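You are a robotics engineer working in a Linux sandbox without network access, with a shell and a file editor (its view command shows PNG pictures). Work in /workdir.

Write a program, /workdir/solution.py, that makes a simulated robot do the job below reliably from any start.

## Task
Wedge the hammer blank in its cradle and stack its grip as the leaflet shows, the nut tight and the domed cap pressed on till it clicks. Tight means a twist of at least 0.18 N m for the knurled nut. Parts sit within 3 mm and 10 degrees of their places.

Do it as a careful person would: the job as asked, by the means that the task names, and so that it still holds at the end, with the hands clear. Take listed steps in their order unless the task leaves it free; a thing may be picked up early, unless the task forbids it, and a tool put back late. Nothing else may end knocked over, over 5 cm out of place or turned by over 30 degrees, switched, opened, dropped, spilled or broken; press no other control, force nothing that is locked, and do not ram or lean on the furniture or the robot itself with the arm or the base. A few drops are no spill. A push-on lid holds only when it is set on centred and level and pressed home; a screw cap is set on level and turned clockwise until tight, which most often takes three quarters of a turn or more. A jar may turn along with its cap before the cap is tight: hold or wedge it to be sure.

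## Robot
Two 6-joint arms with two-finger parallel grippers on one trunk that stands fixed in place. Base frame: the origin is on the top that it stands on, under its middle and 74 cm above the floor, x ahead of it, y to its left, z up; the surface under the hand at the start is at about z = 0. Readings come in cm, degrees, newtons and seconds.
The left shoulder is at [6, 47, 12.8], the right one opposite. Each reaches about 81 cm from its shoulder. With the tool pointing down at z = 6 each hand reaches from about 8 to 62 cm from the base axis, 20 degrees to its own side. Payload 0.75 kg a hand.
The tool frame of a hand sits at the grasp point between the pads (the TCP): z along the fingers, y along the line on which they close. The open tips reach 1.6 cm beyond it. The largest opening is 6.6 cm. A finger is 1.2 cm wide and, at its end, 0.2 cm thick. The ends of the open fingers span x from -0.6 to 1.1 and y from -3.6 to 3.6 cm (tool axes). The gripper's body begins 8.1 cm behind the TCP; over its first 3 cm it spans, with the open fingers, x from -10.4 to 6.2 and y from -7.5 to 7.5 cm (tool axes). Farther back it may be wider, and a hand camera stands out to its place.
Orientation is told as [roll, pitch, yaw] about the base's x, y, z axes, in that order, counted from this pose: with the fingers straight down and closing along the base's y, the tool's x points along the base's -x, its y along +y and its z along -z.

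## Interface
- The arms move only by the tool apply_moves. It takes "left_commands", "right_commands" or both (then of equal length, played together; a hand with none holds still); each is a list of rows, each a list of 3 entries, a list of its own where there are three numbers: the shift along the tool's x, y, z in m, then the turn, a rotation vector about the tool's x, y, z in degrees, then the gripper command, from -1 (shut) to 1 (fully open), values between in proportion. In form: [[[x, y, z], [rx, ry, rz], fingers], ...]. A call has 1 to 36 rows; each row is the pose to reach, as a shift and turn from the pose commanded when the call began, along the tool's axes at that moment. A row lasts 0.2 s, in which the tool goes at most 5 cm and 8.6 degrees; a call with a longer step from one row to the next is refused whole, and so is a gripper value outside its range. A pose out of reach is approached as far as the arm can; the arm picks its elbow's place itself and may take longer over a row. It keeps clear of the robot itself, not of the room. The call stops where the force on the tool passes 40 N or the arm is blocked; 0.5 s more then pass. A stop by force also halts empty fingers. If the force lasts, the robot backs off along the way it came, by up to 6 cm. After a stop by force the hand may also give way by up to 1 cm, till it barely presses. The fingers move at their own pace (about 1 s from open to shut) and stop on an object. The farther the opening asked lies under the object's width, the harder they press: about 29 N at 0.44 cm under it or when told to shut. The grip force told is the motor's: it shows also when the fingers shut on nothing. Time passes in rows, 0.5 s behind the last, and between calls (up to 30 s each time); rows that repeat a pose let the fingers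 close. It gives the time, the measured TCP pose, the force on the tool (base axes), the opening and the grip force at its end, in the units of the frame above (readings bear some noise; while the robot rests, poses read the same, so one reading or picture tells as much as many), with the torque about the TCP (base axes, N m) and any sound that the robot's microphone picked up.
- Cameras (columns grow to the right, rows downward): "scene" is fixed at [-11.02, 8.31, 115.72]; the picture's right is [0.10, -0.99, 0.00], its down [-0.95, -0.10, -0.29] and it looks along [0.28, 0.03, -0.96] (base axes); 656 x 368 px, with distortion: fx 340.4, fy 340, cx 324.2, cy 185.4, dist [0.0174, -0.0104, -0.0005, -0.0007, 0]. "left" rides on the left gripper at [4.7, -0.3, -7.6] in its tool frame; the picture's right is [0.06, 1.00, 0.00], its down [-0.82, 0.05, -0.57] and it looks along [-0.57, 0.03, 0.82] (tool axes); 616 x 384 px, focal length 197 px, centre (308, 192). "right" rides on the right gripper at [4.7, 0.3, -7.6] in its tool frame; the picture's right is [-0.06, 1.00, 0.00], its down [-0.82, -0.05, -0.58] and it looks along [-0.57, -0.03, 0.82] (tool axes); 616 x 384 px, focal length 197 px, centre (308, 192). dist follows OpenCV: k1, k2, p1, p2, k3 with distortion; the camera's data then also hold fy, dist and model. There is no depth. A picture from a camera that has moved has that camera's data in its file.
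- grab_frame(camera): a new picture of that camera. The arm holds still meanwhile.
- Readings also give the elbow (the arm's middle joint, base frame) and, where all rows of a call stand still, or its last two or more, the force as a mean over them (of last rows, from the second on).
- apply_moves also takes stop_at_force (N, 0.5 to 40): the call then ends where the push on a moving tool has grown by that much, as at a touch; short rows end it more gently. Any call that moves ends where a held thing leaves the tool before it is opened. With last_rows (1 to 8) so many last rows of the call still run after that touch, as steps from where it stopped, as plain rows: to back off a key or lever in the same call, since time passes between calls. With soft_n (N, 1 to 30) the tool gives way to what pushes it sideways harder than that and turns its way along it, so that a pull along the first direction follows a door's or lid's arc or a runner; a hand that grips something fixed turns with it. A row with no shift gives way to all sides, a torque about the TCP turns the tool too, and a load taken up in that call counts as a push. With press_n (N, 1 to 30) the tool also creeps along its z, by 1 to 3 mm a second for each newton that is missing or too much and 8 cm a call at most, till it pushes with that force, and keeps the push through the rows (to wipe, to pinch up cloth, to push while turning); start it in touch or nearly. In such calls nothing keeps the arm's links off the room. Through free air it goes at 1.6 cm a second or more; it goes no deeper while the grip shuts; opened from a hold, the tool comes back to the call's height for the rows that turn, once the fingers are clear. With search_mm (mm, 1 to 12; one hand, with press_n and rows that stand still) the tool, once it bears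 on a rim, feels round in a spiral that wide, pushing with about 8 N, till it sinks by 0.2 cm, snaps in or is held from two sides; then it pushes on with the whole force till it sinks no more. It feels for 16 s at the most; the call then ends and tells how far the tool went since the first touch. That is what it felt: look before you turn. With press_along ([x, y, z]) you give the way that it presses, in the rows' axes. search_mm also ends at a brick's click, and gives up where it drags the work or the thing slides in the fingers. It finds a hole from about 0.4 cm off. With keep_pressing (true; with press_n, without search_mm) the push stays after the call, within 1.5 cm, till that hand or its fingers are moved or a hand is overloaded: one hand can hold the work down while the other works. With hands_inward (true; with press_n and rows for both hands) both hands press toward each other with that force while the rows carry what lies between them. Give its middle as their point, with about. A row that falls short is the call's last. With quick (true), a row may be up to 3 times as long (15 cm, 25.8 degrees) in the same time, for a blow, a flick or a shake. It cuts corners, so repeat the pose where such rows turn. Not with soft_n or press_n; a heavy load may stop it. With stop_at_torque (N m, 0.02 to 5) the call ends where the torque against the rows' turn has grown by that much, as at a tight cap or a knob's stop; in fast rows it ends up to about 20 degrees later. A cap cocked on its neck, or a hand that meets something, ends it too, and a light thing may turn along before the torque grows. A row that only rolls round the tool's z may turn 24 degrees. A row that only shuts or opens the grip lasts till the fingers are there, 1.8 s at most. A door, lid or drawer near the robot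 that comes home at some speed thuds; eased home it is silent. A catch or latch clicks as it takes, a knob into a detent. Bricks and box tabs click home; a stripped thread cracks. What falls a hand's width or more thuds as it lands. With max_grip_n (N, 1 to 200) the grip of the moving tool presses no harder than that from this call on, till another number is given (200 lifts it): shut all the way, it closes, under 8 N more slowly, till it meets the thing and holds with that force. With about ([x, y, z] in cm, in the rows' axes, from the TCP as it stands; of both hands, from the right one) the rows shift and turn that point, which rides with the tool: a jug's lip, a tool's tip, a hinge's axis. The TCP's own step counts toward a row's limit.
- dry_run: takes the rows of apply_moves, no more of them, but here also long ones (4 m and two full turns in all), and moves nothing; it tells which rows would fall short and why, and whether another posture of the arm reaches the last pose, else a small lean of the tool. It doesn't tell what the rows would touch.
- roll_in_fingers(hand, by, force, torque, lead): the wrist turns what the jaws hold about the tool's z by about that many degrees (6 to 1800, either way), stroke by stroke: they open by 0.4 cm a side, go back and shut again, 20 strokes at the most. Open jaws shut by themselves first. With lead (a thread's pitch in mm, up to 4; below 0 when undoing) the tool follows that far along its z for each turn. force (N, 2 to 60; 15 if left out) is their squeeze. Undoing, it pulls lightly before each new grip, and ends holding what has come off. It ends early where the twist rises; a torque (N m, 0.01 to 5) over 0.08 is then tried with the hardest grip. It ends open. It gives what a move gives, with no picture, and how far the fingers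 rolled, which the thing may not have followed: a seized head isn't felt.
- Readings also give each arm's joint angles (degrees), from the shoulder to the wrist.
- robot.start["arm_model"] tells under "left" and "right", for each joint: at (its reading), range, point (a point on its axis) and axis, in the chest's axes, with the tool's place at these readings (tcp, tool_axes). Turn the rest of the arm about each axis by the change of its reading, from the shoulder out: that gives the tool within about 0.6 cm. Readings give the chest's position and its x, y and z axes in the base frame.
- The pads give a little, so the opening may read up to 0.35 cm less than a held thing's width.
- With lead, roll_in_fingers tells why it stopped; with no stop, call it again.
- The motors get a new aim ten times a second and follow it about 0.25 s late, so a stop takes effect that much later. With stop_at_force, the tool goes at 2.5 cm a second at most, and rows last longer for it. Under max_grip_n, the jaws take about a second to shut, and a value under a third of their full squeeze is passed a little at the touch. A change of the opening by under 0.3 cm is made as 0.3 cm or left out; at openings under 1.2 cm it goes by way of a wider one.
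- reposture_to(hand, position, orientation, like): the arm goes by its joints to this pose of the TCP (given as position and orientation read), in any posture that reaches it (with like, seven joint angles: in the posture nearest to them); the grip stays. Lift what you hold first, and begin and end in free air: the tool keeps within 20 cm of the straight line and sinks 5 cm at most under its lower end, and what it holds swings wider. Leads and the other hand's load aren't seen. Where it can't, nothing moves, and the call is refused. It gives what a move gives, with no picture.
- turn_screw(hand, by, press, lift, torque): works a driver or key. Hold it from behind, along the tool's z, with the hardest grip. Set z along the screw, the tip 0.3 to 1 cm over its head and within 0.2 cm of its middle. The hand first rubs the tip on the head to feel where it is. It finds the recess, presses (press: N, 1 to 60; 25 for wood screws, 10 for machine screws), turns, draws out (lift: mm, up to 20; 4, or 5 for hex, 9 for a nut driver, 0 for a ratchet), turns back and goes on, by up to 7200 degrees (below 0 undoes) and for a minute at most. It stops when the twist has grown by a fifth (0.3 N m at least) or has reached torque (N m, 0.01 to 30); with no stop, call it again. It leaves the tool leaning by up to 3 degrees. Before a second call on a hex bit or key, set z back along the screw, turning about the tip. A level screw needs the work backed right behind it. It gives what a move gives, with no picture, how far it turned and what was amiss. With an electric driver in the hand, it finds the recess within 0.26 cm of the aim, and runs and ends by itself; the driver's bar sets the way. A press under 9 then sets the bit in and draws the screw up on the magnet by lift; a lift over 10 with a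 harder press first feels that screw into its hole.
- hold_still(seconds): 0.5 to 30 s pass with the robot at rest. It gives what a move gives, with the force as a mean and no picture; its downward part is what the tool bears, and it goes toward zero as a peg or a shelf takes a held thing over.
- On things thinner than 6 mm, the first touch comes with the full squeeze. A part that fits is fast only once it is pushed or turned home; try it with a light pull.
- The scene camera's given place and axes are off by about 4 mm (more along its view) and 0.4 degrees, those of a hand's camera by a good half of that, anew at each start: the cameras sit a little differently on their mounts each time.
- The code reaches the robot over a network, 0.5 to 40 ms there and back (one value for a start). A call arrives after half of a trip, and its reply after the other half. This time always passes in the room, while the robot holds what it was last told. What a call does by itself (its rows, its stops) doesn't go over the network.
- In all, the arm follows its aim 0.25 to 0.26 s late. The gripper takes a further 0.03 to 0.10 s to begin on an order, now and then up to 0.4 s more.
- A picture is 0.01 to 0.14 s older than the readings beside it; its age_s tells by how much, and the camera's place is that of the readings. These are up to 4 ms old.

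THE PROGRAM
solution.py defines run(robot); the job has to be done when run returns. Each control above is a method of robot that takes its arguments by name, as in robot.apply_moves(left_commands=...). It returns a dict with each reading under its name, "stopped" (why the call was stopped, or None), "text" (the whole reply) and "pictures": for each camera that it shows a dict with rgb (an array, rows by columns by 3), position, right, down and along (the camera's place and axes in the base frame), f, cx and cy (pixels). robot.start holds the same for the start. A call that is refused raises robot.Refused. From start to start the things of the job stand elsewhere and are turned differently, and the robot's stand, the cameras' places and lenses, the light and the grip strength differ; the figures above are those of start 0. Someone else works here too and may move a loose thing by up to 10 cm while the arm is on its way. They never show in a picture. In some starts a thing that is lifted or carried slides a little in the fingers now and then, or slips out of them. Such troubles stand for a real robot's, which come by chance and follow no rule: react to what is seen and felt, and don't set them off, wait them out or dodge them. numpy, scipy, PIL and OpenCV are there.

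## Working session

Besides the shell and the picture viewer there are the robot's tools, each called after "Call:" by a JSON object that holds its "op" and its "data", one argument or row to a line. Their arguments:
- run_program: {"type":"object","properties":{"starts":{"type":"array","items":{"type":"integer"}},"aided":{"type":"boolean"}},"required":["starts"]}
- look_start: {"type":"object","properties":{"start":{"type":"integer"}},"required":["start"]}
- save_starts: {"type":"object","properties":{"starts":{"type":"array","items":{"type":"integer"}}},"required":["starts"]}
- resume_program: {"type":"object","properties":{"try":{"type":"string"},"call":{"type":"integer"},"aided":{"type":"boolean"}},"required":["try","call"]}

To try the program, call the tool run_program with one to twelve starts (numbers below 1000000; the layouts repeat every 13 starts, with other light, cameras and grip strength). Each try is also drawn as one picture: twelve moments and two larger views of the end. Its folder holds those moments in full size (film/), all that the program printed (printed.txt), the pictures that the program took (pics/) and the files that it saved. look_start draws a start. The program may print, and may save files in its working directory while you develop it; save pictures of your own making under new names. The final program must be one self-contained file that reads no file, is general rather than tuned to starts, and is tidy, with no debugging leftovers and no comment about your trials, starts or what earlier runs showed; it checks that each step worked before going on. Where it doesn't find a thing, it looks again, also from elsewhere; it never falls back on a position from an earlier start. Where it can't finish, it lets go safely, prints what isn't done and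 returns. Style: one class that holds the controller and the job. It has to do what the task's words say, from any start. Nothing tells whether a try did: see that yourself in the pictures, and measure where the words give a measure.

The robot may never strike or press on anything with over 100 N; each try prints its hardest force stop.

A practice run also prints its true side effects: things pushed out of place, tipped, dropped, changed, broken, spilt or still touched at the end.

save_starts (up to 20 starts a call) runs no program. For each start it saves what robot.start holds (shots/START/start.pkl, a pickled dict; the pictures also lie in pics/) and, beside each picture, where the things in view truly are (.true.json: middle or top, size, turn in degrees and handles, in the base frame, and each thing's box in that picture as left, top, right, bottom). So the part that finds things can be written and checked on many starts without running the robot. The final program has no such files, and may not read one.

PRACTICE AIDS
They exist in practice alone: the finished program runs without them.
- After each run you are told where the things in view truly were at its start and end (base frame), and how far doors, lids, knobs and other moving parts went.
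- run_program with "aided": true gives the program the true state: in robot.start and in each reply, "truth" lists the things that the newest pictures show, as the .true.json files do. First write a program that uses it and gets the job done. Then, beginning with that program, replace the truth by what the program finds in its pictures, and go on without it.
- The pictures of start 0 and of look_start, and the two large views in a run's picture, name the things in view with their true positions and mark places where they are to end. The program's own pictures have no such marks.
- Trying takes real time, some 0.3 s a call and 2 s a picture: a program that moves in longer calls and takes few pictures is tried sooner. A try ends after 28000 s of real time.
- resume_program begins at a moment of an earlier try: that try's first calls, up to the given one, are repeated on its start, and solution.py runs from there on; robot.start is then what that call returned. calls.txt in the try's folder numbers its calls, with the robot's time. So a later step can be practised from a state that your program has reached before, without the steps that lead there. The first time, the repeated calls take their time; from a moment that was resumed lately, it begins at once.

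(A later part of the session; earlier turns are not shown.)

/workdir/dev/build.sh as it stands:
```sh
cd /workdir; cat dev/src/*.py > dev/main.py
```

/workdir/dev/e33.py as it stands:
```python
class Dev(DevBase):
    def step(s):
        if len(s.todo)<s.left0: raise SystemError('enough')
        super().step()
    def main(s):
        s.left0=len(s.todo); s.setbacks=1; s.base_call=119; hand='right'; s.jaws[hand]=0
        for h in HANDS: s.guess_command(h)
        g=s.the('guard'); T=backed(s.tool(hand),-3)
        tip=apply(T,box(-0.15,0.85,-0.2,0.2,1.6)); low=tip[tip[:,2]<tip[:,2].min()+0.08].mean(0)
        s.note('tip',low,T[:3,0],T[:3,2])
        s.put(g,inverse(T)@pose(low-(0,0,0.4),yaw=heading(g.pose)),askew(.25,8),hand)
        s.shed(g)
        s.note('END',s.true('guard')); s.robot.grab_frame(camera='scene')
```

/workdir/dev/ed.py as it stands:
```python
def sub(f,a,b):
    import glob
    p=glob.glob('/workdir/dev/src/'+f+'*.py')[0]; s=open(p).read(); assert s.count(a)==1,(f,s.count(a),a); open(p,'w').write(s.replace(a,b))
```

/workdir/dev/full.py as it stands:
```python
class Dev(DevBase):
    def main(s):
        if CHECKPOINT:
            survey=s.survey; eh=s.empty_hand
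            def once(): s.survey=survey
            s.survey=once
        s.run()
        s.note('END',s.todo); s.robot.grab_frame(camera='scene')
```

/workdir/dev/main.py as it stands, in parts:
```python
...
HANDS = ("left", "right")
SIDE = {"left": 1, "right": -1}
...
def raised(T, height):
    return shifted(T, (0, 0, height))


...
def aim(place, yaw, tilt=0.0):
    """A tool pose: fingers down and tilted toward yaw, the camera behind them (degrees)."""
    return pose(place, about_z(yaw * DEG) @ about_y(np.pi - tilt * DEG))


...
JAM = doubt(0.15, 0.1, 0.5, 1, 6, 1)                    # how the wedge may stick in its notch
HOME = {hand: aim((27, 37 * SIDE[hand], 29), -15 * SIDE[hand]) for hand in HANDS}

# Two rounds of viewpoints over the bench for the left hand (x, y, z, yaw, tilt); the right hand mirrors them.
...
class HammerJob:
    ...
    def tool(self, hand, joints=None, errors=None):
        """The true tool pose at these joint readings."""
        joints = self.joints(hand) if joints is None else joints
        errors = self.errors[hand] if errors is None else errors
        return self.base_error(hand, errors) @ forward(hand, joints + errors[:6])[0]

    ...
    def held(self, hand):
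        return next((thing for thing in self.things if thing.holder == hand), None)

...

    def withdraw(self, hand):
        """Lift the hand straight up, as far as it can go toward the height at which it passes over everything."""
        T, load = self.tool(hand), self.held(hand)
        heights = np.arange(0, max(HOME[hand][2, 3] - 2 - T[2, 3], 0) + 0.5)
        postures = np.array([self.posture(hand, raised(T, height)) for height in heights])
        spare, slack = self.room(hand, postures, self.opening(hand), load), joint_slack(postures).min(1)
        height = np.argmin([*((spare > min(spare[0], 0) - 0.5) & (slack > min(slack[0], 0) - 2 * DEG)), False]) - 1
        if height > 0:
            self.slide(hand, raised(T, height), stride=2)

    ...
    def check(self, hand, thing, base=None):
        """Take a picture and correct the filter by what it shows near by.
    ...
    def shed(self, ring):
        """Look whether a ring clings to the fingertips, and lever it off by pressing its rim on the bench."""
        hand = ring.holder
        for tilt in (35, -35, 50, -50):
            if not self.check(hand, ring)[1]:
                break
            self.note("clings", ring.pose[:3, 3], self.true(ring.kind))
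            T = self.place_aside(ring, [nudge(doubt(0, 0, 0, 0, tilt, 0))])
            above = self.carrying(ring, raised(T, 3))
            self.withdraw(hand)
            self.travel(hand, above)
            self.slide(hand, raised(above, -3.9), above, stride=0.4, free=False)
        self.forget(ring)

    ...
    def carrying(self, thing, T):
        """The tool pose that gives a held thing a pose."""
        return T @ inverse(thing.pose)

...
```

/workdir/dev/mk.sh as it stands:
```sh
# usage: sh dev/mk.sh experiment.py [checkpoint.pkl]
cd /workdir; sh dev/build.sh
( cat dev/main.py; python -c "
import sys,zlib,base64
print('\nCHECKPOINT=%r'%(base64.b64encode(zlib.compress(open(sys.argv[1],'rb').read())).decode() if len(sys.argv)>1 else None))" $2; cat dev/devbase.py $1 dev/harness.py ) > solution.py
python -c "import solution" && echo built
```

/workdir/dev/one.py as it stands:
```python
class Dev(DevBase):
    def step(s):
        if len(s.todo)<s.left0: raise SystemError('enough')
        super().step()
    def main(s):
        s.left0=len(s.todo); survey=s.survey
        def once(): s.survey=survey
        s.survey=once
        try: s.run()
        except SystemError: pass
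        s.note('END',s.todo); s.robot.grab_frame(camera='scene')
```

```bash
cd /workdir && python - <<'E'
import sys; sys.path.insert(0,'/workdir/dev')
from ed import sub
sub('e_','''    def withdraw(self, hand):
        """Lift the hand straight up, as far as it can go toward the height at which it passes over everything."""
        T, load = self.tool(hand), self.held(hand)
        heights = np.arange(0, max(HOME[hand][2, 3] - 2 - T[2, 3], 0) + 0.5)
''','''    def withdraw(self, hand, top=OVERHEAD):
        """Lift the hand straight up, as far as it can go toward some height."""
        T, load = self.tool(hand), self.held(hand)
        heights = np.arange(0, max(top - T[2, 3], 0) + 0.5)
''')
import glob
f=[p for p in glob.glob('dev/src/*.py') if 'HOME = {' in open(p).read()][0].split('/')[-1][:2]
sub(f,'''HOME = {hand: aim((27, 37 * SIDE[hand], 29), -15 * SIDE[hand]) for hand in HANDS}
''','''OVERHEAD = 27                                           # the height at which a hand passes over everything
HOME = {hand: aim((27, 37 * SIDE[hand], OVERHEAD + 2), -15 * SIDE[hand]) for hand in HANDS}
''')
sub('g_','''        for tilt in (35, -35, 50, -50):
            if not self.check(hand, ring)[1]:
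''','''        for tilt in (35, -35, 50, -50):
            self.withdraw(hand, 9)
            if not self.check(hand, ring)[1]:
''')
sub('g_','''            above = self.carrying(ring, raised(T, 3))
            self.withdraw(hand)
''','''            above = self.carrying(ring, raised(T, 3))
''')
E
sh dev/mk.sh dev/one.py runs/047_start112/cp_02guard_84.pkl
```

```text
built
```

Call:
{"op": "resume_program", "data": {
  "try": "047_start112",
  "call": 84,
  "aided": true
}}

```text
start 112: the program ran to its end; ended at 375 s after 88 calls; force stops 0; side effects: none; picture: runs/066_start112/film.png
truly, at the start (base frame, cm): forged hammer blank middle [25.5, 27.1, 9.4], turned -64.0 degrees; oak wedge middle [19.1, -13.4, 2.3], turned -57.0 degrees; brass guard middle [0.4, -34.7, 0.4], turned -140.0 degrees; horn spacer middle [3.1, 9.6, 0.5], turned -92.0 degrees; fiber spacer middle [6.6, -12.3, 0.4], turned -94.0 degrees; leather washer middle [-2.2, 33.1, 0.6], turned -116.0 degrees; leather washer middle [9.7, -18.9, 0.6], turned -78.0 degrees; leather washer middle [17.8, -25.1, 0.6], turned -82.0 degrees; leather washer middle [10.0, 16.0, 0.6], turned -80.0 degrees; fiber spacer middle [14.4, 33.2, 0.4], turned -83.0 degrees; horn spacer middle [-3.3, -11.7, 0.5], turned -71.0 degrees; steel pommel middle [9.5, 28.9, 0.5], turned -93.0 degrees; knurled nut middle [13.2, -13.3, 0.6], turned -77.0 degrees; domed cap middle [23.9, -21.9, 0.8], turned -102.0 degrees; mug middle [44.0, -44.5, 4.8], turned -99.0 degrees; grip chart middle [39.2, -24.1, 13.3], turned -88.0 degrees
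truly, at the end (base frame, cm): forged hammer blank middle [13.0, 2.9, 10.2], turned -90.0 degrees; oak wedge middle [15.1, 3.0, 3.1], turned 89.0 degrees; brass guard middle [13.1, 2.9, 6.7], turned 90.0 degrees; horn spacer middle [3.1, 9.6, 0.5], turned -92.0 degrees; fiber spacer middle [6.6, -12.3, 0.4], turned -94.0 degrees; leather washer middle [-2.2, 33.1, 0.6], turned -116.0 degrees; leather washer middle [9.7, -18.9, 0.6], turned -78.0 degrees; leather washer middle [17.8, -25.1, 0.6], turned -82.0 degrees; leather washer middle [10.0, 16.0, 0.6], turned -80.0 degrees; fiber spacer middle [14.4, 33.2, 0.4], turned -83.0 degrees; horn spacer middle [-3.3, -11.7, 0.5], turned -71.0 degrees; steel pommel middle [9.5, 28.9, 0.5], turned -93.0 degrees; knurled nut middle [13.2, -13.3, 0.6], turned -77.0 degrees; domed cap middle [23.9, -21.9, 0.8], turned -102.0 degrees; grip chart middle [39.2, -24.1, 13.3], turned -88.0 degrees; mug middle [44.0, -44.5, 4.8], turned -99.0 degrees
Setback: the guard had to be drawn clear first.
Setback: enough.
calls 88 real 160 cpu 65
```

```bash
cd /workdir && grep -v "fit [a-z]* none" runs/066_start112/notes.txt | sed -n 8,14p | cut -c1-200; sed -i 's/^        s.note(.END.,s.true(.guard.)); s.robot.grab_frame(camera=.scene.)/        s.note("END",s.true("guard"))\n        try: s.run()\n        except SystemError: pass\n        s.robot.grab_frame(camera="scene")/' dev/e33.py; tail -5 dev/e33.py; sh dev/mk.sh dev/e33.py runs/063_start166/cp_02guard_99.pkl
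```

```text
93 197s settle [-0.01  0.09  0.16] 0.32 [-0.05 -0.43 -0.09  0.06  0.22 -0.05]
94 198s settle [0.   0.02 0.06] 0.54 [-0.02 -0.07 -0.07  0.    0.15  0.54]
98 209s   fit guard 0.23 38 8 [-0.37 -0.21  0.27] [  0.46 -10.5  -11.18]
98 209s SETBACK the guard had to be drawn clear first
107 227s   fit cradle 0.95 116 1 [ 0.05  0.1  -0.05] [ 0.07 -0.06 -0.03]
109 232s   fit cradle 0.86 136 0 [-0.03  0.01  0.01] [0.   0.06 0.01]
111 238s   fit cradle 0.94 106 0 [0.03 0.01 0.01] [0.01 0.   0.01]
        s.shed(g)
        s.note("END",s.true("guard"))
        try: s.run()
        except SystemError: pass
        s.robot.grab_frame(camera="scene")
built
```

Call:
{"op": "resume_program", "data": {
  "try": "062_start166",
  "call": 119,
  "aided": true
}}

```text
start 166: the program ran to its end; ended at 373 s after 60 calls; force stops 0; side effects: none; picture: runs/067_start166/film.png
truly, at the start (base frame, cm): forged hammer blank middle [24.4, 27.1, 9.4], turned -100.0 degrees; oak wedge middle [21.5, -14.3, 2.3], turned -120.0 degrees; brass guard middle [-0.9, -35.3, 0.4], turned -134.0 degrees; horn spacer middle [12.1, 10.1, 0.5], turned -104.0 degrees; fiber spacer middle [25.8, -21.8, 0.4], turned -63.0 degrees; leather washer middle [15.6, 30.6, 0.6], turned -119.0 degrees; leather washer middle [1.7, -15.6, 0.6], turned -71.0 degrees; leather washer middle [21.4, -37.6, 0.6], turned -94.0 degrees; leather washer middle [19.0, 11.1, 0.6], turned -97.0 degrees; fiber spacer middle [8.7, 20.3, 0.4], turned -51.0 degrees; horn spacer middle [8.5, -26.9, 0.5], turned -88.0 degrees; steel pommel middle [17.3, 23.6, 0.5], turned -82.0 degrees; knurled nut middle [19.8, -23.9, 0.6], turned -86.0 degrees; domed cap middle [25.8, -27.0, 0.8],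 turned -61.0 degrees; mug middle [49.0, -49.5, 4.8], turned -99.0 degrees; grip chart middle [39.6, -21.7, 13.3], turned -93.0 degrees
truly, at the end (base frame, cm): forged hammer blank middle [17.9, -2.0, 10.2], turned -90.0 degrees; oak wedge middle [20.0, -1.9, 3.1], turned -90.0 degrees; brass guard middle [18.0, -2.0, 6.7], turned 90.0 degrees; horn spacer middle [12.1, 10.1, 0.5], turned -104.0 degrees; fiber spacer middle [25.8, -21.8, 0.4], turned -63.0 degrees; leather washer middle [15.6, 30.6, 0.6], turned -119.0 degrees; leather washer middle [1.7, -15.6, 0.6], turned -71.0 degrees; bone ring middle [-2.4, 13.8, 0.6], turned -104.0 degrees; leather washer middle [21.4, -37.6, 0.6], turned -94.0 degrees; leather washer middle [19.0, 11.1, 0.6], turned -97.0 degrees; fiber spacer middle [8.7, 20.3, 0.4], turned -51.0 degrees; horn spacer middle [8.5, -26.9, 0.5], turned -88.0 degrees; steel pommel middle [17.3, 23.6, 0.5], turned -82.0 degrees; knurled nut middle [19.8, -23.9, 0.6], turned -86.0 degrees; domed cap middle [25.8, -27.0, 0.8], turned -61.0 degrees; leaflet middle [39.1, 14.0, 13.3], turned -89.0 degrees
Setback: enough.
calls 60 real 115 cpu 49
```

```bash
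cd /workdir && grep -v "fit [a-z]* none" runs/067_start166/notes.txt | head -12 | cut -c1-200
```

```text
119 233s tip [  0.59 -29.39   0.27] [-0.89 -0.45  0.01] [ 0.23 -0.47 -0.85]
121 235s   fit guard 0.83 61 3 [-0.02 -0.15 -0.1 ] [-5.35 -2.98 -9.71]
121 235s clings [0.31 0.34 2.09] [([-0.7, -27.9, 7.8], -135.0, [4.0, 3.0, 0.8])]
125 246s   fit guard 0.09 62 1 [-0.02  0.   -0.01] [-0.09  0.15  0.35]
125 246s END [([3.3, -30.2, 0.4], -118.0, [4.0, 3.0, 0.8])]
134 261s   fit cradle 0.91 128 1 [-0.03 -0.12  0.01] [-0.08  0.04  0.07]
136 266s   fit cradle 0.89 184 0 [-0.    0.    0.01] [0.01 0.01 0.  ]
138 272s   fit cradle 0.94 148 0 [ 0.    0.01 -0.01] [-0.    0.01 -0.02]
140 274s   fit cradle 0.93 119 0 [-0.   -0.05  0.  ] [-0.03  0.02  0.02]
142 277s   fit cradle 0.96 103 0 [ 0.01  0.   -0.02] [ 0.   -0.02 -0.  ]
142 277s   fit jaws 0.98 257 4 [-0.03  0.01  0.04] [-0.04  0.04 -0.06]
145 285s   fit cradle 0.88 120 0 [-0.01 -0.02  0.02] [ 0.   -0.02 -0.05]
```

```bash
cd /workdir && sh dev/mk.sh dev/full.py && rm -rf tmp/src_068 && cp -r dev/src tmp/src_068 && df -h /workdir | tail -1
```

```text
built
/dev/vda        252G   12G   70G  15% /
```

Call:
{"op": "run_program", "data": {
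  "starts": [171,172,173,174,175,176,177,178,179,180],
  "aided": true
}}

```text
start 171: the program ran to its end; ended at 974 s after 536 calls; force stops 0; side effects: none; picture: runs/068_start171/film.png
truly, at the start (base frame, cm): forged hammer blank middle [25.9, 16.5, 9.4], turned -80.0 degrees; oak wedge middle [33.9, -8.0, 2.3], turned -89.0 degrees; brass guard middle [8.8, -33.3, 0.4], turned -145.0 degrees; horn spacer middle [0.2, 10.4, 0.5], turned -102.0 degrees; fiber spacer middle [20.0, -19.2, 0.4], turned -107.0 degrees; leather washer middle [26.2, 30.7, 0.6], turned -67.0 degrees; leather washer middle [2.6, -17.8, 0.6], turned -37.0 degrees; bone ring middle [10.1, 30.4, 0.6], turned -87.0 degrees; leather washer middle [8.8, -20.0, 0.6], turned -69.0 degrees; leather washer middle [17.4, 19.6, 0.6], turned -81.0 degrees; fiber spacer middle [20.1, 28.8, 0.4], turned -70.0 degrees; horn spacer middle [21.3, -25.5, 0.5], turned -44.0 degrees; steel pommel middle [2.0, 28.8, 0.5], turned -100.0 degrees; knurled nut middle [11.6, -9.1, 0.6], turned -59.0 degrees; domed cap middle [14.9, -14.4, 0.8], turned -84.0 degrees; mug middle [49.0, -44.5, 4.8], turned -99.0 degrees
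truly, at the end (base frame, cm): forged hammer blank middle [18.0, 3.0, 10.2], turned -90.0 degrees; oak wedge middle [20.2, 3.1, 3.1], turned 90.0 degrees; brass guard middle [18.0, 3.1, 6.7], turned -92.0 degrees; horn spacer middle [18.0, 3.0, 7.6], turned -91.0 degrees; fiber spacer middle [18.0, 3.0, 8.5], turned -91.0 degrees; leather washer middle [18.0, 3.0, 13.9], turned -91.0 degrees; leather washer middle [18.0, 3.0, 12.8], turned -91.0 degrees; bone ring middle [18.0, 3.0, 11.7], turned -90.0 degrees; leather washer middle [18.0, 3.0, 9.4], turned -89.0 degrees; steel pommel middle [18.0, 3.0, 16.7], turned 89.0 degrees; knurled nut middle [18.0, 3.0, 17.8], turned -139.0 degrees; domed cap middle [18.0, 3.0, 19.5], turned -88.0 degrees; grip chart middle [40.6, -23.3, 13.3], turned -100.0 degrees; leaflet middle [45.2, 18.5, 13.3], turned -88.0 degrees; mug middle [49.0, -44.5, 4.8], turned -99.0 degrees; masking tape middle [49.0, 50.5, 1.3], turned -81.0 degrees
Setback: the bone is not where it was.
The hammer is done.
calls 536 real 978 cpu 134

start 172: the program ran to its end; ended at 964 s after 532 calls; force stops 0; side effects: none; picture: runs/068_start172/film.png
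truly, at the start (base frame, cm): forged hammer blank middle [23.1, 23.9, 9.4], turned -91.0 degrees; oak wedge middle [33.9, -8.3, 2.3], turned -127.0 degrees; brass guard middle [-3.1, -29.1, 0.4], turned -116.0 degrees; horn spacer middle [3.3, 11.4, 0.5], turned -57.0 degrees; fiber spacer middle [7.0, -22.2, 0.4], turned -58.0 degrees; leather washer middle [6.6, 21.1, 0.6], turned -86.0 degrees; leather washer middle [9.4, -9.1, 0.6], turned -44.0 degrees; bone ring middle [-1.2, 23.8, 0.6], turned -72.0 degrees; leather washer middle [7.8, -34.2, 0.6], turned -71.0 degrees; leather washer middle [12.3, 17.0, 0.6], turned -95.0 degrees; fiber spacer middle [5.7, 34.4, 0.4], turned -52.0 degrees; horn spacer middle [1.4, -17.0, 0.5], turned -116.0 degrees; steel pommel middle [28.9, 15.6, 0.5], turned -87.0 degrees; knurled nut middle [17.9, -22.4, 0.6], turned -108.0 degrees; domed cap middle [21.5, -28.6, 0.8], turned -107.0 degrees; leaflet middle [49.6, 11.1, 13.3], turned -90.0 degrees
truly, at the end (base frame, cm): forged hammer blank middle [18.0, -2.0, 10.2], turned -90.0 degrees; oak wedge middle [20.1, -2.0, 3.1], turned 90.0 degrees; brass guard middle [17.9, -2.0, 6.7], turned 90.0 degrees; horn spacer middle [18.0, -2.0, 7.6], turned -90.0 degrees; fiber spacer middle [18.0, -2.0, 8.5], turned -90.0 degrees; leather washer middle [18.0, -2.0, 12.8], turned -90.0 degrees; leather washer middle [17.9, -2.0, 9.4], turned -90.0 degrees; bone ring middle [17.9, -2.0, 11.7], turned 90.0 degrees; leather washer middle [18.0, -2.0, 13.9], turned 90.0 degrees; leather washer middle [18.0, -2.0, 10.5], turned -90.0 degrees; fiber spacer middle [18.0, -2.0, 14.9], turned -89.0 degrees; steel pommel middle [18.0, -2.0, 16.8], turned -91.0 degrees; knurled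 nut middle [18.0, -2.0, 17.8], turned -164.0 degrees; domed cap middle [18.0, -2.0, 19.5], turned -91.0 degrees; grip chart middle [41.0, -25.7, 13.3], turned -65.0 degrees; mug middle [49.0, -49.5, 4.8], turned -99.0 degrees
The hammer is done.
calls 532 real 933 cpu 99

start 173: the program ran to its end; ended at 897 s after 492 calls; force stops 0; side effects: none; picture: runs/068_start173/film.png
truly, at the start (base frame, cm): forged hammer blank middle [27.2, 24.1, 9.4], turned -89.0 degrees; oak wedge middle [28.5, -13.6, 2.3], turned -110.0 degrees; brass guard middle [7.3, -32.8, 0.4], turned -115.0 degrees; horn spacer middle [11.7, 9.7, 0.5], turned -113.0 degrees; fiber spacer middle [20.7, -22.4, 0.4], turned -110.0 degrees; leather washer middle [26.8, 40.1, 0.6], turned -124.0 degrees; leather washer middle [5.9, -19.9, 0.6], turned -70.0 degrees; leather washer middle [13.8, -33.1, 0.6], turned -60.0 degrees; leather washer middle [5.2, 8.9, 0.6], turned -134.0 degrees; fiber spacer middle [11.8, 29.6, 0.4], turned -92.0 degrees; horn spacer middle [17.8, -15.5, 0.5], turned -94.0 degrees; steel pommel middle [17.6, 28.2, 0.5], turned -94.0 degrees; knurled nut middle [3.1, -14.6, 0.6], turned -92.0 degrees; domed cap middle [19.9, -27.2, 0.8], turned -65.0 degrees; mug middle [49.0, -44.5, 4.8], turned -99.0 degrees; masking tape middle [49.0, 50.5, 1.3], turned -81.0 degrees
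truly, at the end (base frame, cm): forged hammer blank middle [18.0, 3.0, 10.2], turned -90.0 degrees; oak wedge middle [20.1, 3.0, 3.1], turned 90.0 degrees; brass guard middle [18.0, 3.0, 6.7], turned 91.0 degrees; horn spacer middle [17.9, 2.9, 7.6], turned -91.0 degrees; fiber spacer middle [18.0, 3.0, 8.5], turned -91.0 degrees; leather washer middle [17.9, 3.0, 13.9], turned -90.0 degrees; leather washer middle [17.9, 3.0, 10.5], turned -89.0 degrees; bone ring middle [17.9, 3.0, 11.7], turned 91.0 degrees; leather washer middle [17.9, 3.0, 12.8], turned 90.0 degrees; leather washer middle [17.9, 3.0, 9.4], turned -89.0 degrees; fiber spacer middle [17.9, 3.0, 14.9], turned 90.0 degrees; steel pommel middle [17.9, 3.0, 16.8], turned 90.0 degrees; knurled nut middle [18.0, 3.0, 17.8], turned 155.0 degrees; domed cap middle [18.0, 3.0, 19.5], turned -113.0 degrees; leaflet middle [45.1, 19.3, 13.3], turned -90.0 degrees; mug middle [49.0, -44.5, 4.8], turned -99.0 degrees
The hammer is done.
calls 492 real 897 cpu 82

start 174: the program ran to its end; ended at 905 s after 501 calls; force stops 0; side effects: none; picture: runs/068_start174/film.png
truly, at the start (base frame, cm): forged hammer blank middle [31.3, 12.5, 9.4], turned -74.0 degrees; oak wedge middle [14.0, -12.5, 2.3], turned -121.0 degrees; brass guard middle [2.7, -29.9, 0.4], turned -109.0 degrees; horn spacer middle [8.7, 22.1, 0.5], turned -66.0 degrees; fiber spacer middle [10.0, -22.9, 0.4], turned -122.0 degrees; leather washer middle [22.0, 19.9, 0.6], turned -143.0 degrees; leather washer middle [5.3, -10.6, 0.6], turned -63.0 degrees; bone ring middle [1.6, 13.5, 0.6], turned -96.0 degrees; leather washer middle [10.1, -32.8, 0.6], turned -95.0 degrees; leather washer middle [8.6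, 4.8, 0.6], turned -87.0 degrees; fiber spacer middle [7.1, 30.1, 0.4], turned -104.0 degrees; horn spacer middle [21.3, -33.1, 0.5], turned -91.0 degrees; steel pommel middle [16.1, 25.7, 0.5], turned -82.0 degrees; knurled nut middle [19.2, -16.3, 0.6], turned -95.0 degrees; domed cap middle [21.7, -28.1, 0.8], turned -113.0 degrees; mug middle [49.0, -49.5, 4.8], turned -99.0 degrees
truly, at the end (base frame, cm): forged hammer blank middle [18.0, -2.0, 10.2], turned -89.0 degrees; oak wedge middle [20.2, -1.9, 3.1], turned -90.0 degrees; brass guard middle [18.0, -2.0, 6.7], turned 89.0 degrees; horn spacer middle [18.0, -2.0, 7.6], turned 92.0 degrees; fiber spacer middle [18.0, -2.0, 8.5], turned -89.0 degrees; leather washer middle [18.0, -2.0, 12.8], turned -90.0 degrees; leather washer middle [18.0, -2.0, 10.5], turned -90.0 degrees; bone ring middle [18.0, -2.0, 11.7], turned -90.0 degrees; leather washer middle [18.0, -2.0, 9.4], turned -90.0 degrees; steel pommel middle [18.0, -2.0, 16.8], turned 90.0 degrees; knurled nut middle [18.0, -2.0, 17.8], turned -171.0 degrees; domed cap middle [18.0, -2.0, 19.5], turned -104.0 degrees; grip chart middle [39.4, -27.5, 13.3], turned -108.0 degrees; mug middle [49.0, -49.5, 4.8], turned -99.0 degrees; masking tape middle [49.0, 45.5, 1.3], turned -81.0 degrees; leaflet middle [48.3, 9.1, 13.3], turned -99.0 degrees
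The hammer is done.
calls 501 real 910 cpu 82

start 175: the program ran to its end; ended at 967 s after 545 calls; force stops 0; side effects: none; picture: runs/068_start175/film.png
truly, at the start (base frame, cm): forged hammer blank middle [25.6, 14.0, 9.4], turned -68.0 degrees; oak wedge middle [16.4, -20.3, 2.3], turned -130.0 degrees; brass guard middle [2.7, -33.5, 0.4], turned -121.0 degrees; fiber spacer middle [6.5, -20.8, 0.4], turned -124.0 degrees; leather washer middle [20.2, 33.2, 0.6], turned -92.0 degrees; leather washer middle [14.4, -14.1, 0.6], turned -35.0 degrees; leather washer middle [8.8, -30.6, 0.6], turned -81.0 degrees; leather washer middle [16.0, 17.6, 0.6], turned -130.0 degrees; fiber spacer middle [7.6, 33.8, 0.4], turned -94.0 degrees; horn spacer middle [20.5, -26.1, 0.5], turned -79.0 degrees; steel pommel middle [15.9, 26.1, 0.5], turned -115.0 degrees; knurled nut middle [6.6, -8.6, 0.6], turned -86.0 degrees; domed cap middle [29.3, -21.1, 0.8], turned -109.0 degrees; leaflet middle [42.5, 11.2, 13.3], turned -96.0 degrees; grip chart middle [44.4, -25.3, 13.3], turned -102.0 degrees; masking tape middle [49.0, 45.5, 1.3], turned -81.0 degrees
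truly, at the end (base frame, cm): forged hammer blank middle [18.0, -2.0, 10.2], turned -91.0 degrees; oak wedge middle [20.1, -1.9, 3.1], turned 90.0 degrees; brass guard middle [18.0, -2.0, 6.7], turned -91.0 degrees; horn spacer middle [18.0, -2.0, 7.6], turned -88.0 degrees; fiber spacer middle [18.0, -2.0, 8.5], turned -91.0 degrees; leather washer middle [18.0, -2.0, 13.9], turned 89.0 degrees; leather washer middle [18.0, -2.0, 9.4], turned -92.0 degrees; bone ring middle [18.0, -2.0, 11.7], turned -91.0 degrees; leather washer middle [18.0, -2.0, 12.8], turned 89.0 degrees; leather washer middle [18.0, -2.0, 10.5], turned -91.0 degrees; fiber spacer middle [18.0, -2.0, 14.9], turned -90.0 degrees; steel pommel middle [18.0, -2.0, 16.7], turned 89.0 degrees; knurled nut middle [18.0, -2.0, 17.8], turned 175.0 degrees; domed cap middle [18.0, -2.0, 19.5], turned -77.0 degrees; grip chart middle [44.4, -25.3, 13.3], turned -102.0 degrees; mug middle [49.0, -49.5, 4.8], turned -99.0 degrees
The hammer is done.
calls 545 real 919 cpu 96

start 176: the program ran to its end; ended at 1038 s after 559 calls; force stops 0; side effects: none; picture: runs/068_start176/film.png
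truly, at the start (base frame, cm): forged hammer blank middle [29.4, 23.2, 9.4], turned -107.0 degrees; oak wedge middle [22.3, -25.1, 2.3], turned -69.0 degrees; brass guard middle [1.7, -31.6, 0.4], turned -79.0 degrees; horn spacer middle [4.4, 10.4, 0.5], turned -49.0 degrees; fiber spacer middle [27.1, -20.6, 0.4], turned -114.0 degrees; leather washer middle [22.4, 29.2, 0.6], turned -99.0 degrees; leather washer middle [9.8, -21.5, 0.6], turned -90.0 degrees; bone ring middle [8.1, 25.6, 0.6], turned -103.0 degrees; leather washer middle [20.2, -34.4, 0.6], turned -88.0 degrees; leather washer middle [16.6, 16.7, 0.6], turned -89.0 degrees; fiber spacer middle [6.8, 31.2, 0.4], turned -36.0 degrees; horn spacer middle [11.6, -26.3, 0.5], turned -91.0 degrees; steel pommel middle [19.0, 22.9, 0.5], turned -101.0 degrees; domed cap middle [27.1, -27.2, 0.8], turned -91.0 degrees; leaflet middle [48.5, 10.2, 13.3], turned -95.0 degrees; masking tape middle [49.0, 45.5, 1.3], turned -81.0 degrees
truly, at the end (base frame, cm): forged hammer blank middle [18.0, -2.0, 10.2], turned -89.0 degrees; oak wedge middle [20.2, -1.9, 3.1], turned -90.0 degrees; brass guard middle [18.0, -2.0, 6.7], turned 90.0 degrees; horn spacer middle [18.0, -2.0, 7.6], turned -91.0 degrees; fiber spacer middle [18.0, -2.0, 8.5], turned -91.0 degrees; leather washer middle [18.0, -1.9, 12.8], turned 90.0 degrees; leather washer middle [18.0, -1.9, 10.5], turned -90.0 degrees; bone ring middle [18.0, -1.9, 11.7], turned 92.0 degrees; leather washer middle [18.0, -1.9, 13.9], turned 90.0 degrees; leather washer middle [18.0, -1.9, 9.4], turned -90.0 degrees; fiber spacer middle [18.0, -1.9, 14.9], turned -89.0 degrees; horn spacer middle [18.0, -2.0, 15.8], turned 91.0 degrees; steel pommel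 middle [18.0, -1.9, 16.8], turned -90.0 degrees; knurled nut middle [18.0, -2.0, 17.8], turned 161.0 degrees; domed cap middle [18.0, -2.0, 19.5], turned -66.0 degrees; grip chart middle [47.0, -27.8, 13.3], turned -69.0 degrees
Setback: the leather is not where it was.
The hammer is done.
calls 559 real 1026 cpu 116

start 177: the program ran to its end; ended at 1078 s after 589 calls; force stops 0; side effects: none; picture: runs/068_start177/film.png
truly, at the start (base frame, cm): forged hammer blank middle [25.5, 27.1, 9.4], turned -64.0 degrees; oak wedge middle [19.1, -13.4, 2.3], turned -57.0 degrees; brass guard middle [0.4, -34.7, 0.4], turned -140.0 degrees; horn spacer middle [3.1, 9.6, 0.5], turned -92.0 degrees; leather washer middle [-2.2, 33.1, 0.6], turned -116.0 degrees; leather washer middle [9.7, -18.9, 0.6], turned -78.0 degrees; bone ring middle [-4.5, 23.6, 0.6], turned -79.0 degrees; leather washer middle [17.8, -25.1, 0.6], turned -82.0 degrees; leather washer middle [10.0, 16.0, 0.6], turned -80.0 degrees; fiber spacer middle [14.4, 33.2, 0.4], turned -83.0 degrees; horn spacer middle [-3.3, -11.7, 0.5], turned -71.0 degrees; steel pommel middle [9.5, 28.9, 0.5], turned -93.0 degrees; knurled nut middle [13.2, -13.3, 0.6], turned -77.0 degrees; domed cap middle [23.9, -21.9, 0.8], turned -102.0 degrees; mug middle [44.0, -44.5, 4.8], turned -99.0 degrees; grip chart middle [39.2, -24.1, 13.3], turned -88.0 degrees
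truly, at the end (base frame, cm): forged hammer blank middle [13.0, 3.0, 10.2], turned -91.0 degrees; oak wedge middle [15.1, 3.0, 3.1], turned 89.0 degrees; brass guard middle [13.0, 3.0, 6.7], turned -92.0 degrees; horn spacer middle [13.0, 3.0, 7.6], turned -89.0 degrees; fiber spacer middle [13.0, 3.0, 8.5], turned -91.0 degrees; leather washer middle [13.0, 3.0, 13.9], turned -91.0 degrees; leather washer middle [13.0, 3.0, 10.5], turned -92.0 degrees; bone ring middle [13.0, 3.0, 11.7], turned -92.0 degrees; leather washer middle [13.0, 3.0, 12.8], turned -92.0 degrees; leather washer middle [13.0, 3.0, 9.4], turned -92.0 degrees; fiber spacer middle [13.0, 3.0, 14.9], turned -93.0 degrees; horn spacer middle [13.0, 3.0, 15.8], turned -91.0 degrees; steel pommel middle [13.0, 3.0, 16.8], turned -91.0 degrees; knurled nut middle [13.0, 3.0, 17.8], turned -160.0 degrees; domed cap middle [13.0, 3.0, 19.5], turned -57.0 degrees; grip chart middle [39.2, -24.1, 13.3], turned -88.0 degrees
Setback: the guard had to be drawn clear first.
The hammer is done.
calls 589 real 1091 cpu 153

start 178: the program ran to its end; ended at 885 s after 496 calls; force stops 0; side effects: none; picture: runs/068_start178/film.png
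truly, at the start (base frame, cm): forged hammer blank middle [32.4, 31.1, 9.4], turned -71.0 degrees; oak wedge middle [32.6, -6.5, 2.3], turned -105.0 degrees; brass guard middle [13.1, -33.0, 0.4], turned -135.0 degrees; horn spacer middle [1.3, 18.5, 0.5], turned -102.0 degrees; fiber spacer middle [28.2, -13.4, 0.4], turned -82.0 degrees; leather washer middle [23.0, 40.6, 0.6], turned -121.0 degrees; leather washer middle [16.9, -4.8, 0.6], turned -72.0 degrees; bone ring middle [5.3, 33.2, 0.6], turned -53.0 degrees; leather washer middle [3.3, -22.3, 0.6], turned -111.0 degrees; leather washer middle [13.5, 21.5, 0.6], turned -129.0 degrees; fiber spacer middle [18.0, 46.9, 0.4], turned -96.0 degrees; horn spacer middle [0.1, -9.1, 0.5], turned -51.0 degrees; steel pommel middle [24.2, 24.8, 0.5], turned -70.0 degrees; knurled nut middle [10.7, -4.7, 0.6], turned -104.0 degrees; domed cap middle [20.9, -13.9, 0.8], turned -111.0 degrees; mug middle [49.0, -39.5, 4.8], turned -99.0 degrees
truly, at the end (base frame, cm): forged hammer blank middle [18.0, 8.0, 10.2], turned -90.0 degrees; oak wedge middle [20.1, 8.0, 3.1], turned 90.0 degrees; brass guard middle [18.0, 7.9, 6.7], turned 90.0 degrees; horn spacer middle [18.0, 7.9, 7.6], turned -90.0 degrees; leather washer middle [18.0, 8.0, 12.8], turned -90.0 degrees; leather washer middle [18.0, 7.9, 9.4], turned -91.0 degrees; bone ring middle [18.0, 8.0, 11.7], turned -90.0 degrees; leather washer middle [18.0, 8.0, 13.9], turned 90.0 degrees; steel pommel middle [18.0, 8.0, 16.8], turned -90.0 degrees; knurled nut middle [18.0, 8.0, 17.8], turned -174.0 degrees; domed cap middle [18.0, 8.0, 19.5], turned -63.0 degrees; mug middle [49.0, -39.5, 4.8], turned -99.0 degrees; leaflet middle [51.6, 19.7, 13.3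], turned -91.0 degrees; grip chart middle [50.9, -14.5, 13.3], turned -87.0 degrees; masking tape middle [49.0, 55.5, 1.3], turned -81.0 degrees
The hammer is done.
calls 496 real 860 cpu 90

start 179: the program ran to its end; ended at 1072 s after 574 calls; force stops 0; side effects: none; picture: runs/068_start179/film.png
truly, at the start (base frame, cm): forged hammer blank middle [24.4, 27.1, 9.4], turned -100.0 degrees; oak wedge middle [21.5, -14.3, 2.3], turned -120.0 degrees; brass guard middle [-0.9, -35.3, 0.4], turned -134.0 degrees; horn spacer middle [12.1, 10.1, 0.5], turned -104.0 degrees; fiber spacer middle [25.8, -21.8, 0.4], turned -63.0 degrees; leather washer middle [15.6, 30.6, 0.6], turned -119.0 degrees; leather washer middle [1.7, -15.6, 0.6], turned -71.0 degrees; bone ring middle [-2.4, 13.8, 0.6], turned -104.0 degrees; leather washer middle [21.4, -37.6, 0.6], turned -94.0 degrees; leather washer middle [19.0, 11.1, 0.6], turned -97.0 degrees; fiber spacer middle [8.7, 20.3, 0.4], turned -51.0 degrees; horn spacer middle [8.5, -26.9, 0.5], turned -88.0 degrees; steel pommel middle [17.3, 23.6, 0.5], turned -82.0 degrees; knurled nut middle [19.8, -23.9, 0.6], turned -86.0 degrees; domed cap middle [25.8, -27.0, 0.8], turned -61.0 degrees; mug middle [49.0, -49.5, 4.8], turned -99.0 degrees
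truly, at the end (base frame, cm): forged hammer blank middle [18.0, -2.0, 10.2], turned -90.0 degrees; oak wedge middle [20.1, -2.0, 3.1], turned 89.0 degrees; brass guard middle [17.9, -2.0, 6.7], turned 90.0 degrees; horn spacer middle [17.9, -2.0, 7.6], turned -90.0 degrees; fiber spacer middle [17.9, -2.0, 8.5], turned 90.0 degrees; leather washer middle [17.9, -2.0, 12.8], turned 90.0 degrees; leather washer middle [18.0, -2.0, 10.5], turned -90.0 degrees; bone ring middle [18.0, -2.0, 11.7], turned -90.0 degrees; leather washer middle [17.9, -2.0, 13.9], turned 90.0 degrees; leather washer middle [18.0, -2.0, 9.4], turned -90.0 degrees; fiber spacer middle [17.9, -2.0, 14.9], turned -91.0 degrees; steel pommel middle [17.9, -2.0, 16.8], turned -90.0 degrees; knurled nut middle [18.0, -2.0, 17.8], turned -146.0 degrees; domed cap middle [18.0, -2.0, 19.5], turned -15.0 degrees; grip chart middle [39.6, -21.7, 13.3], turned -93.0 degrees; leaflet middle [39.1, 14.0, 13.3], turned -89.0 degrees
Setback: the left arm was stopped in row 5 (left hand): the held thing left the tool; the commanded pose is now the measured one.
The hammer is done.
calls 574 real 999 cpu 122

start 180: the program ran to its end; ended at 1278 s after 670 calls; force stops 0; side effects: none; picture: runs/068_start180/film.png
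truly, at the start (base frame, cm): forged hammer blank middle [33.3, 28.1, 9.4], turned -118.0 degrees; oak wedge middle [28.8, -3.5, 2.3], turned -109.0 degrees; brass guard middle [1.8, -21.7, 0.4], turned -137.0 degrees; horn spacer middle [6.1, 9.1, 0.5], turned -110.0 degrees; fiber spacer middle [27.0, -13.9, 0.4], turned -91.0 degrees; leather washer middle [25.9, 24.7, 0.6], turned -70.0 degrees; leather washer middle [13.1, -14.9, 0.6], turned -95.0 degrees; bone ring middle [-3.1, 21.5, 0.6], turned -69.0 degrees; leather washer middle [24.1, -22.6, 0.6], turned -69.0 degrees; leather washer middle [22.7, 13.6, 0.6], turned -133.0 degrees; fiber spacer middle [3.2, 34.7, 0.4], turned -91.0 degrees; horn spacer middle [8.0, -23.6, 0.5], turned -69.0 degrees; steel pommel middle [22.0, 32.4, 0.5], turned -92.0 degrees; knurled nut middle [20.1, -12.6, 0.6], turned -92.0 degrees; domed cap middle [25.5, -28.9, 0.8], turned -59.0 degrees; mug middle [49.0, -44.5, 4.8], turned -99.0 degrees
truly, at the end (base frame, cm): forged hammer blank middle [18.1, 3.0, 10.2], turned -90.0 degrees; oak wedge middle [20.1, 3.0, 3.1], turned -90.0 degrees; brass guard middle [18.0, 3.0, 6.7], turned -91.0 degrees; horn spacer middle [18.0, 3.0, 7.6], turned -91.0 degrees; fiber spacer middle [18.0, 3.0, 8.5], turned -91.0 degrees; leather washer middle [18.1, 3.0, 12.8], turned -92.0 degrees; leather washer middle [18.1, 3.0, 10.5], turned -92.0 degrees; bone ring middle [18.1, 3.0, 11.7], turned -92.0 degrees; leather washer middle [18.1, 3.0, 13.9], turned -92.0 degrees; leather washer middle [18.1, 3.0, 9.4], turned -92.0 degrees; fiber spacer middle [18.1, 3.0, 14.9], turned -91.0 degrees; horn spacer middle [18.1, 3.0, 15.8], turned 89.0 degrees; steel pommel middle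 [18.1, 3.0, 16.8], turned 89.0 degrees; knurled nut middle [18.1, 3.0, 17.9], turned 13.0 degrees; domed cap middle [18.1, 3.0, 19.5], turned -42.0 degrees; mug middle [49.0, -44.5, 4.8], turned -99.0 degrees
Setback: the right arm was stopped in row 7 (right hand): the held thing left the tool; the commanded pose is now the measured one.
Setback: the fiber is not where it was.
Setback: the right arm was stopped in row 8 (right hand): the held thing left the tool; the commanded pose is now the measured one.
The hammer is done.
calls 670 real 1294 cpu 214
```

```bash
cd /workdir && grep -v "  fit\|settle\| spot " runs/068_start180/notes.txt | awk '/CHECKPOINT 13nut/{f=1} f' | cut -c1-200 | head -70; echo; grep "twist" runs/068_start17*/notes.txt | awk -F: '{c[$1]++} END{for(k in c) print k,c[k]}'
```

```text
448 865s CHECKPOINT 13nut
452 873s trip nut right berth 1.51
454 878s recognise nut 5.23 [-0.22  2.92 -1.56 -1.26  0.48 -2.01 -2.2   5.19 -2.38]
459 884s width nut 2.55 2.56
460 886s STOP stopped in row 8 (right hand): the held thing left the tool; the commanded pose is now the measured one
460 886s SETBACK the right arm was stopped in row 8 (right hand): the held thing left the tool; the commanded pose is now the measured one
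490 948s lean 1710.60 1882.62 [0. 0. 0. 0. 0. 0.]
490 948s seat nut [-4.81 -6.   -1.44  1.06 -8.51 -1.58 -1.61 -1.23 -0.78 -7.59 -2.45 -2.63]
490 948s cradle top nut -0.36 [17.56 -1.46  4.93] -0.44
490 948s FOUND cradle(18.1,3.1) leaflet(39.7,18.1) chart(39.7,-16.1) blank*(18.1,3.0) wedge*(20.1,2.9) nut(20.0,-13.1) cap(25.6,-28.8) MISSING 0
490 948s CHECKPOINT 13nut
494 978s trip nut right berth 1.59
496 982s recognise nut 6.99 [-0.39  4.15 -1.27 -0.94  0.8  -2.03 -1.08  6.42 -2.44]
502 991s width nut 2.62 2.56
510 1004s ready [0.03 0.03 0.35]
511 1006s down [-0.02 -0.   -0.75]
512 1007s deep [-0.01 -0.02 -1.15]
513 1009s lowered 0.29
520 1024s twist 0.10 False 154.52 [([18.0, 3.0, 18.5], 79.0, [2.7, 2.7, 1.2])]
526 1037s twist 0.10 False 154.65 [([18.0, 3.0, 18.4], 130.0, [2.7, 2.7, 1.2])]
534 1052s twist 0.10 False 154.92 [([18.0, 3.0, 18.3], -180.0, [2.7, 2.7, 1.2])]
540 1066s twist 0.10 False 154.73 [([18.0, 3.0, 18.2], -128.0, [2.7, 2.7, 1.2])]
548 1082s twist 0.10 False 154.66 [([18.0, 3.0, 18.1], -76.0, [2.7, 2.7, 1.2])]
554 1094s twist 0.10 False 154.79 [([18.0, 3.0, 18.0], -26.0, [2.7, 2.7, 1.2])]
559 1109s twist 0.10 False 154.49 [([18.0, 3.0, 18.0], 25.0, [2.7, 2.7, 1.2])]
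565 1119s STOP stopped in row 4 (right hand): the torque grew by the amount asked; the commanded pose is now the measured one
565 1119s twist 0.10 True -111.61 [([18.0, 3.0, 17.9], 83.0, [2.7, 2.7, 1.2])]
570 1128s twist 0.22 False 11.61 [([18.1, 3.0, 17.9], 52.0, [2.7, 2.7, 1.2])]
575 1136s twist 0.22 False 11.11 [([18.0, 3.0, 17.9], 28.0, [2.7, 2.7, 1.2])]
583 1148s twist 0.22 False 11.08 [([18.0, 3.0, 17.9], 23.0, [2.7, 2.7, 1.2])]
588 1157s twist 0.22 False 11.47 [([18.0, 3.0, 17.9], 22.0, [2.7, 2.7, 1.2])]
596 1169s twist 0.22 False 11.28 [([18.0, 3.0, 17.9], 21.0, [2.7, 2.7, 1.2])]
601 1176s twist 0.22 False 11.21 [([18.0, 3.0, 17.9], 20.0, [2.7, 2.7, 1.2])]
607 1184s twist 0.22 False 11.69 [([18.0, 3.0, 17.9], 20.0, [2.7, 2.7, 1.2])]
613 1194s twist 0.22 False 11.52 [([18.0, 3.0, 17.9], 19.0, [2.7, 2.7, 1.2])]
619 1202s twist 0.21 False 11.59 [([18.0, 3.0, 17.9], 18.0, [2.7, 2.7, 1.2])]
624 1208s STOP stopped in row 3 (right hand): the torque grew by the amount asked; the commanded pose is now the measured one
624 1208s twist 0.21 True -8.17 [([18.0, 3.0, 17.9], 13.0, [2.7, 2.7, 1.2])]
629 1213s STOP stopped in row 4 (right hand): the torque grew by the amount asked; the commanded pose is now the measured one
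629 1213s twist 0.21 True -6.00 [([18.0, 3.0, 17.9], 13.0, [2.7, 2.7, 1.2])]
632 1217s confirm nut True [ 0.04  0.04 -0.02] [([18.1, 3.0, 17.9], 13.0, [2.7, 2.7, 1.2])]
632 1217s CHECKPOINT 14cap
634 1221s trip cap right berth 1.09
636 1225s recognise cap 8.05 [-0.84  0.48  2.54  0.65  0.2   0.28  0.41  1.85  7.92]
642 1233s width cap 1.50 1.60
651 1246s ready [ 0.01 -0.01  0.36]
652 1249s down [-0.02  0.03 -0.2 ]
653 1254s rubbed [-0.13  0.09  0.23]
658 1259s ready [-0.07 -0.04 -0.03]
659 1261s down [ 0.04  0.02 -1.02]
660 1262s deep [ 0.06 -0.05 -1.02]
661 1264s lowered 0.70
662 1266s HEARD snap
662 1266s lowered 1.30
666 1271s confirm cap True [-0.01  0.    0.2 ] [([18.1, 3.0, 19.5], -42.0, [1.6, 1.6, 1.6])]
669 1278s END []

runs/068_start173/notes.txt 11
runs/068_start174/notes.txt 15
runs/068_start171/notes.txt 10
runs/068_start172/notes.txt 12
runs/068_start178/notes.txt 10
runs/068_start179/notes.txt 11
runs/068_start176/notes.txt 14
runs/068_start177/notes.txt 11
runs/068_start175/notes.txt 11
```

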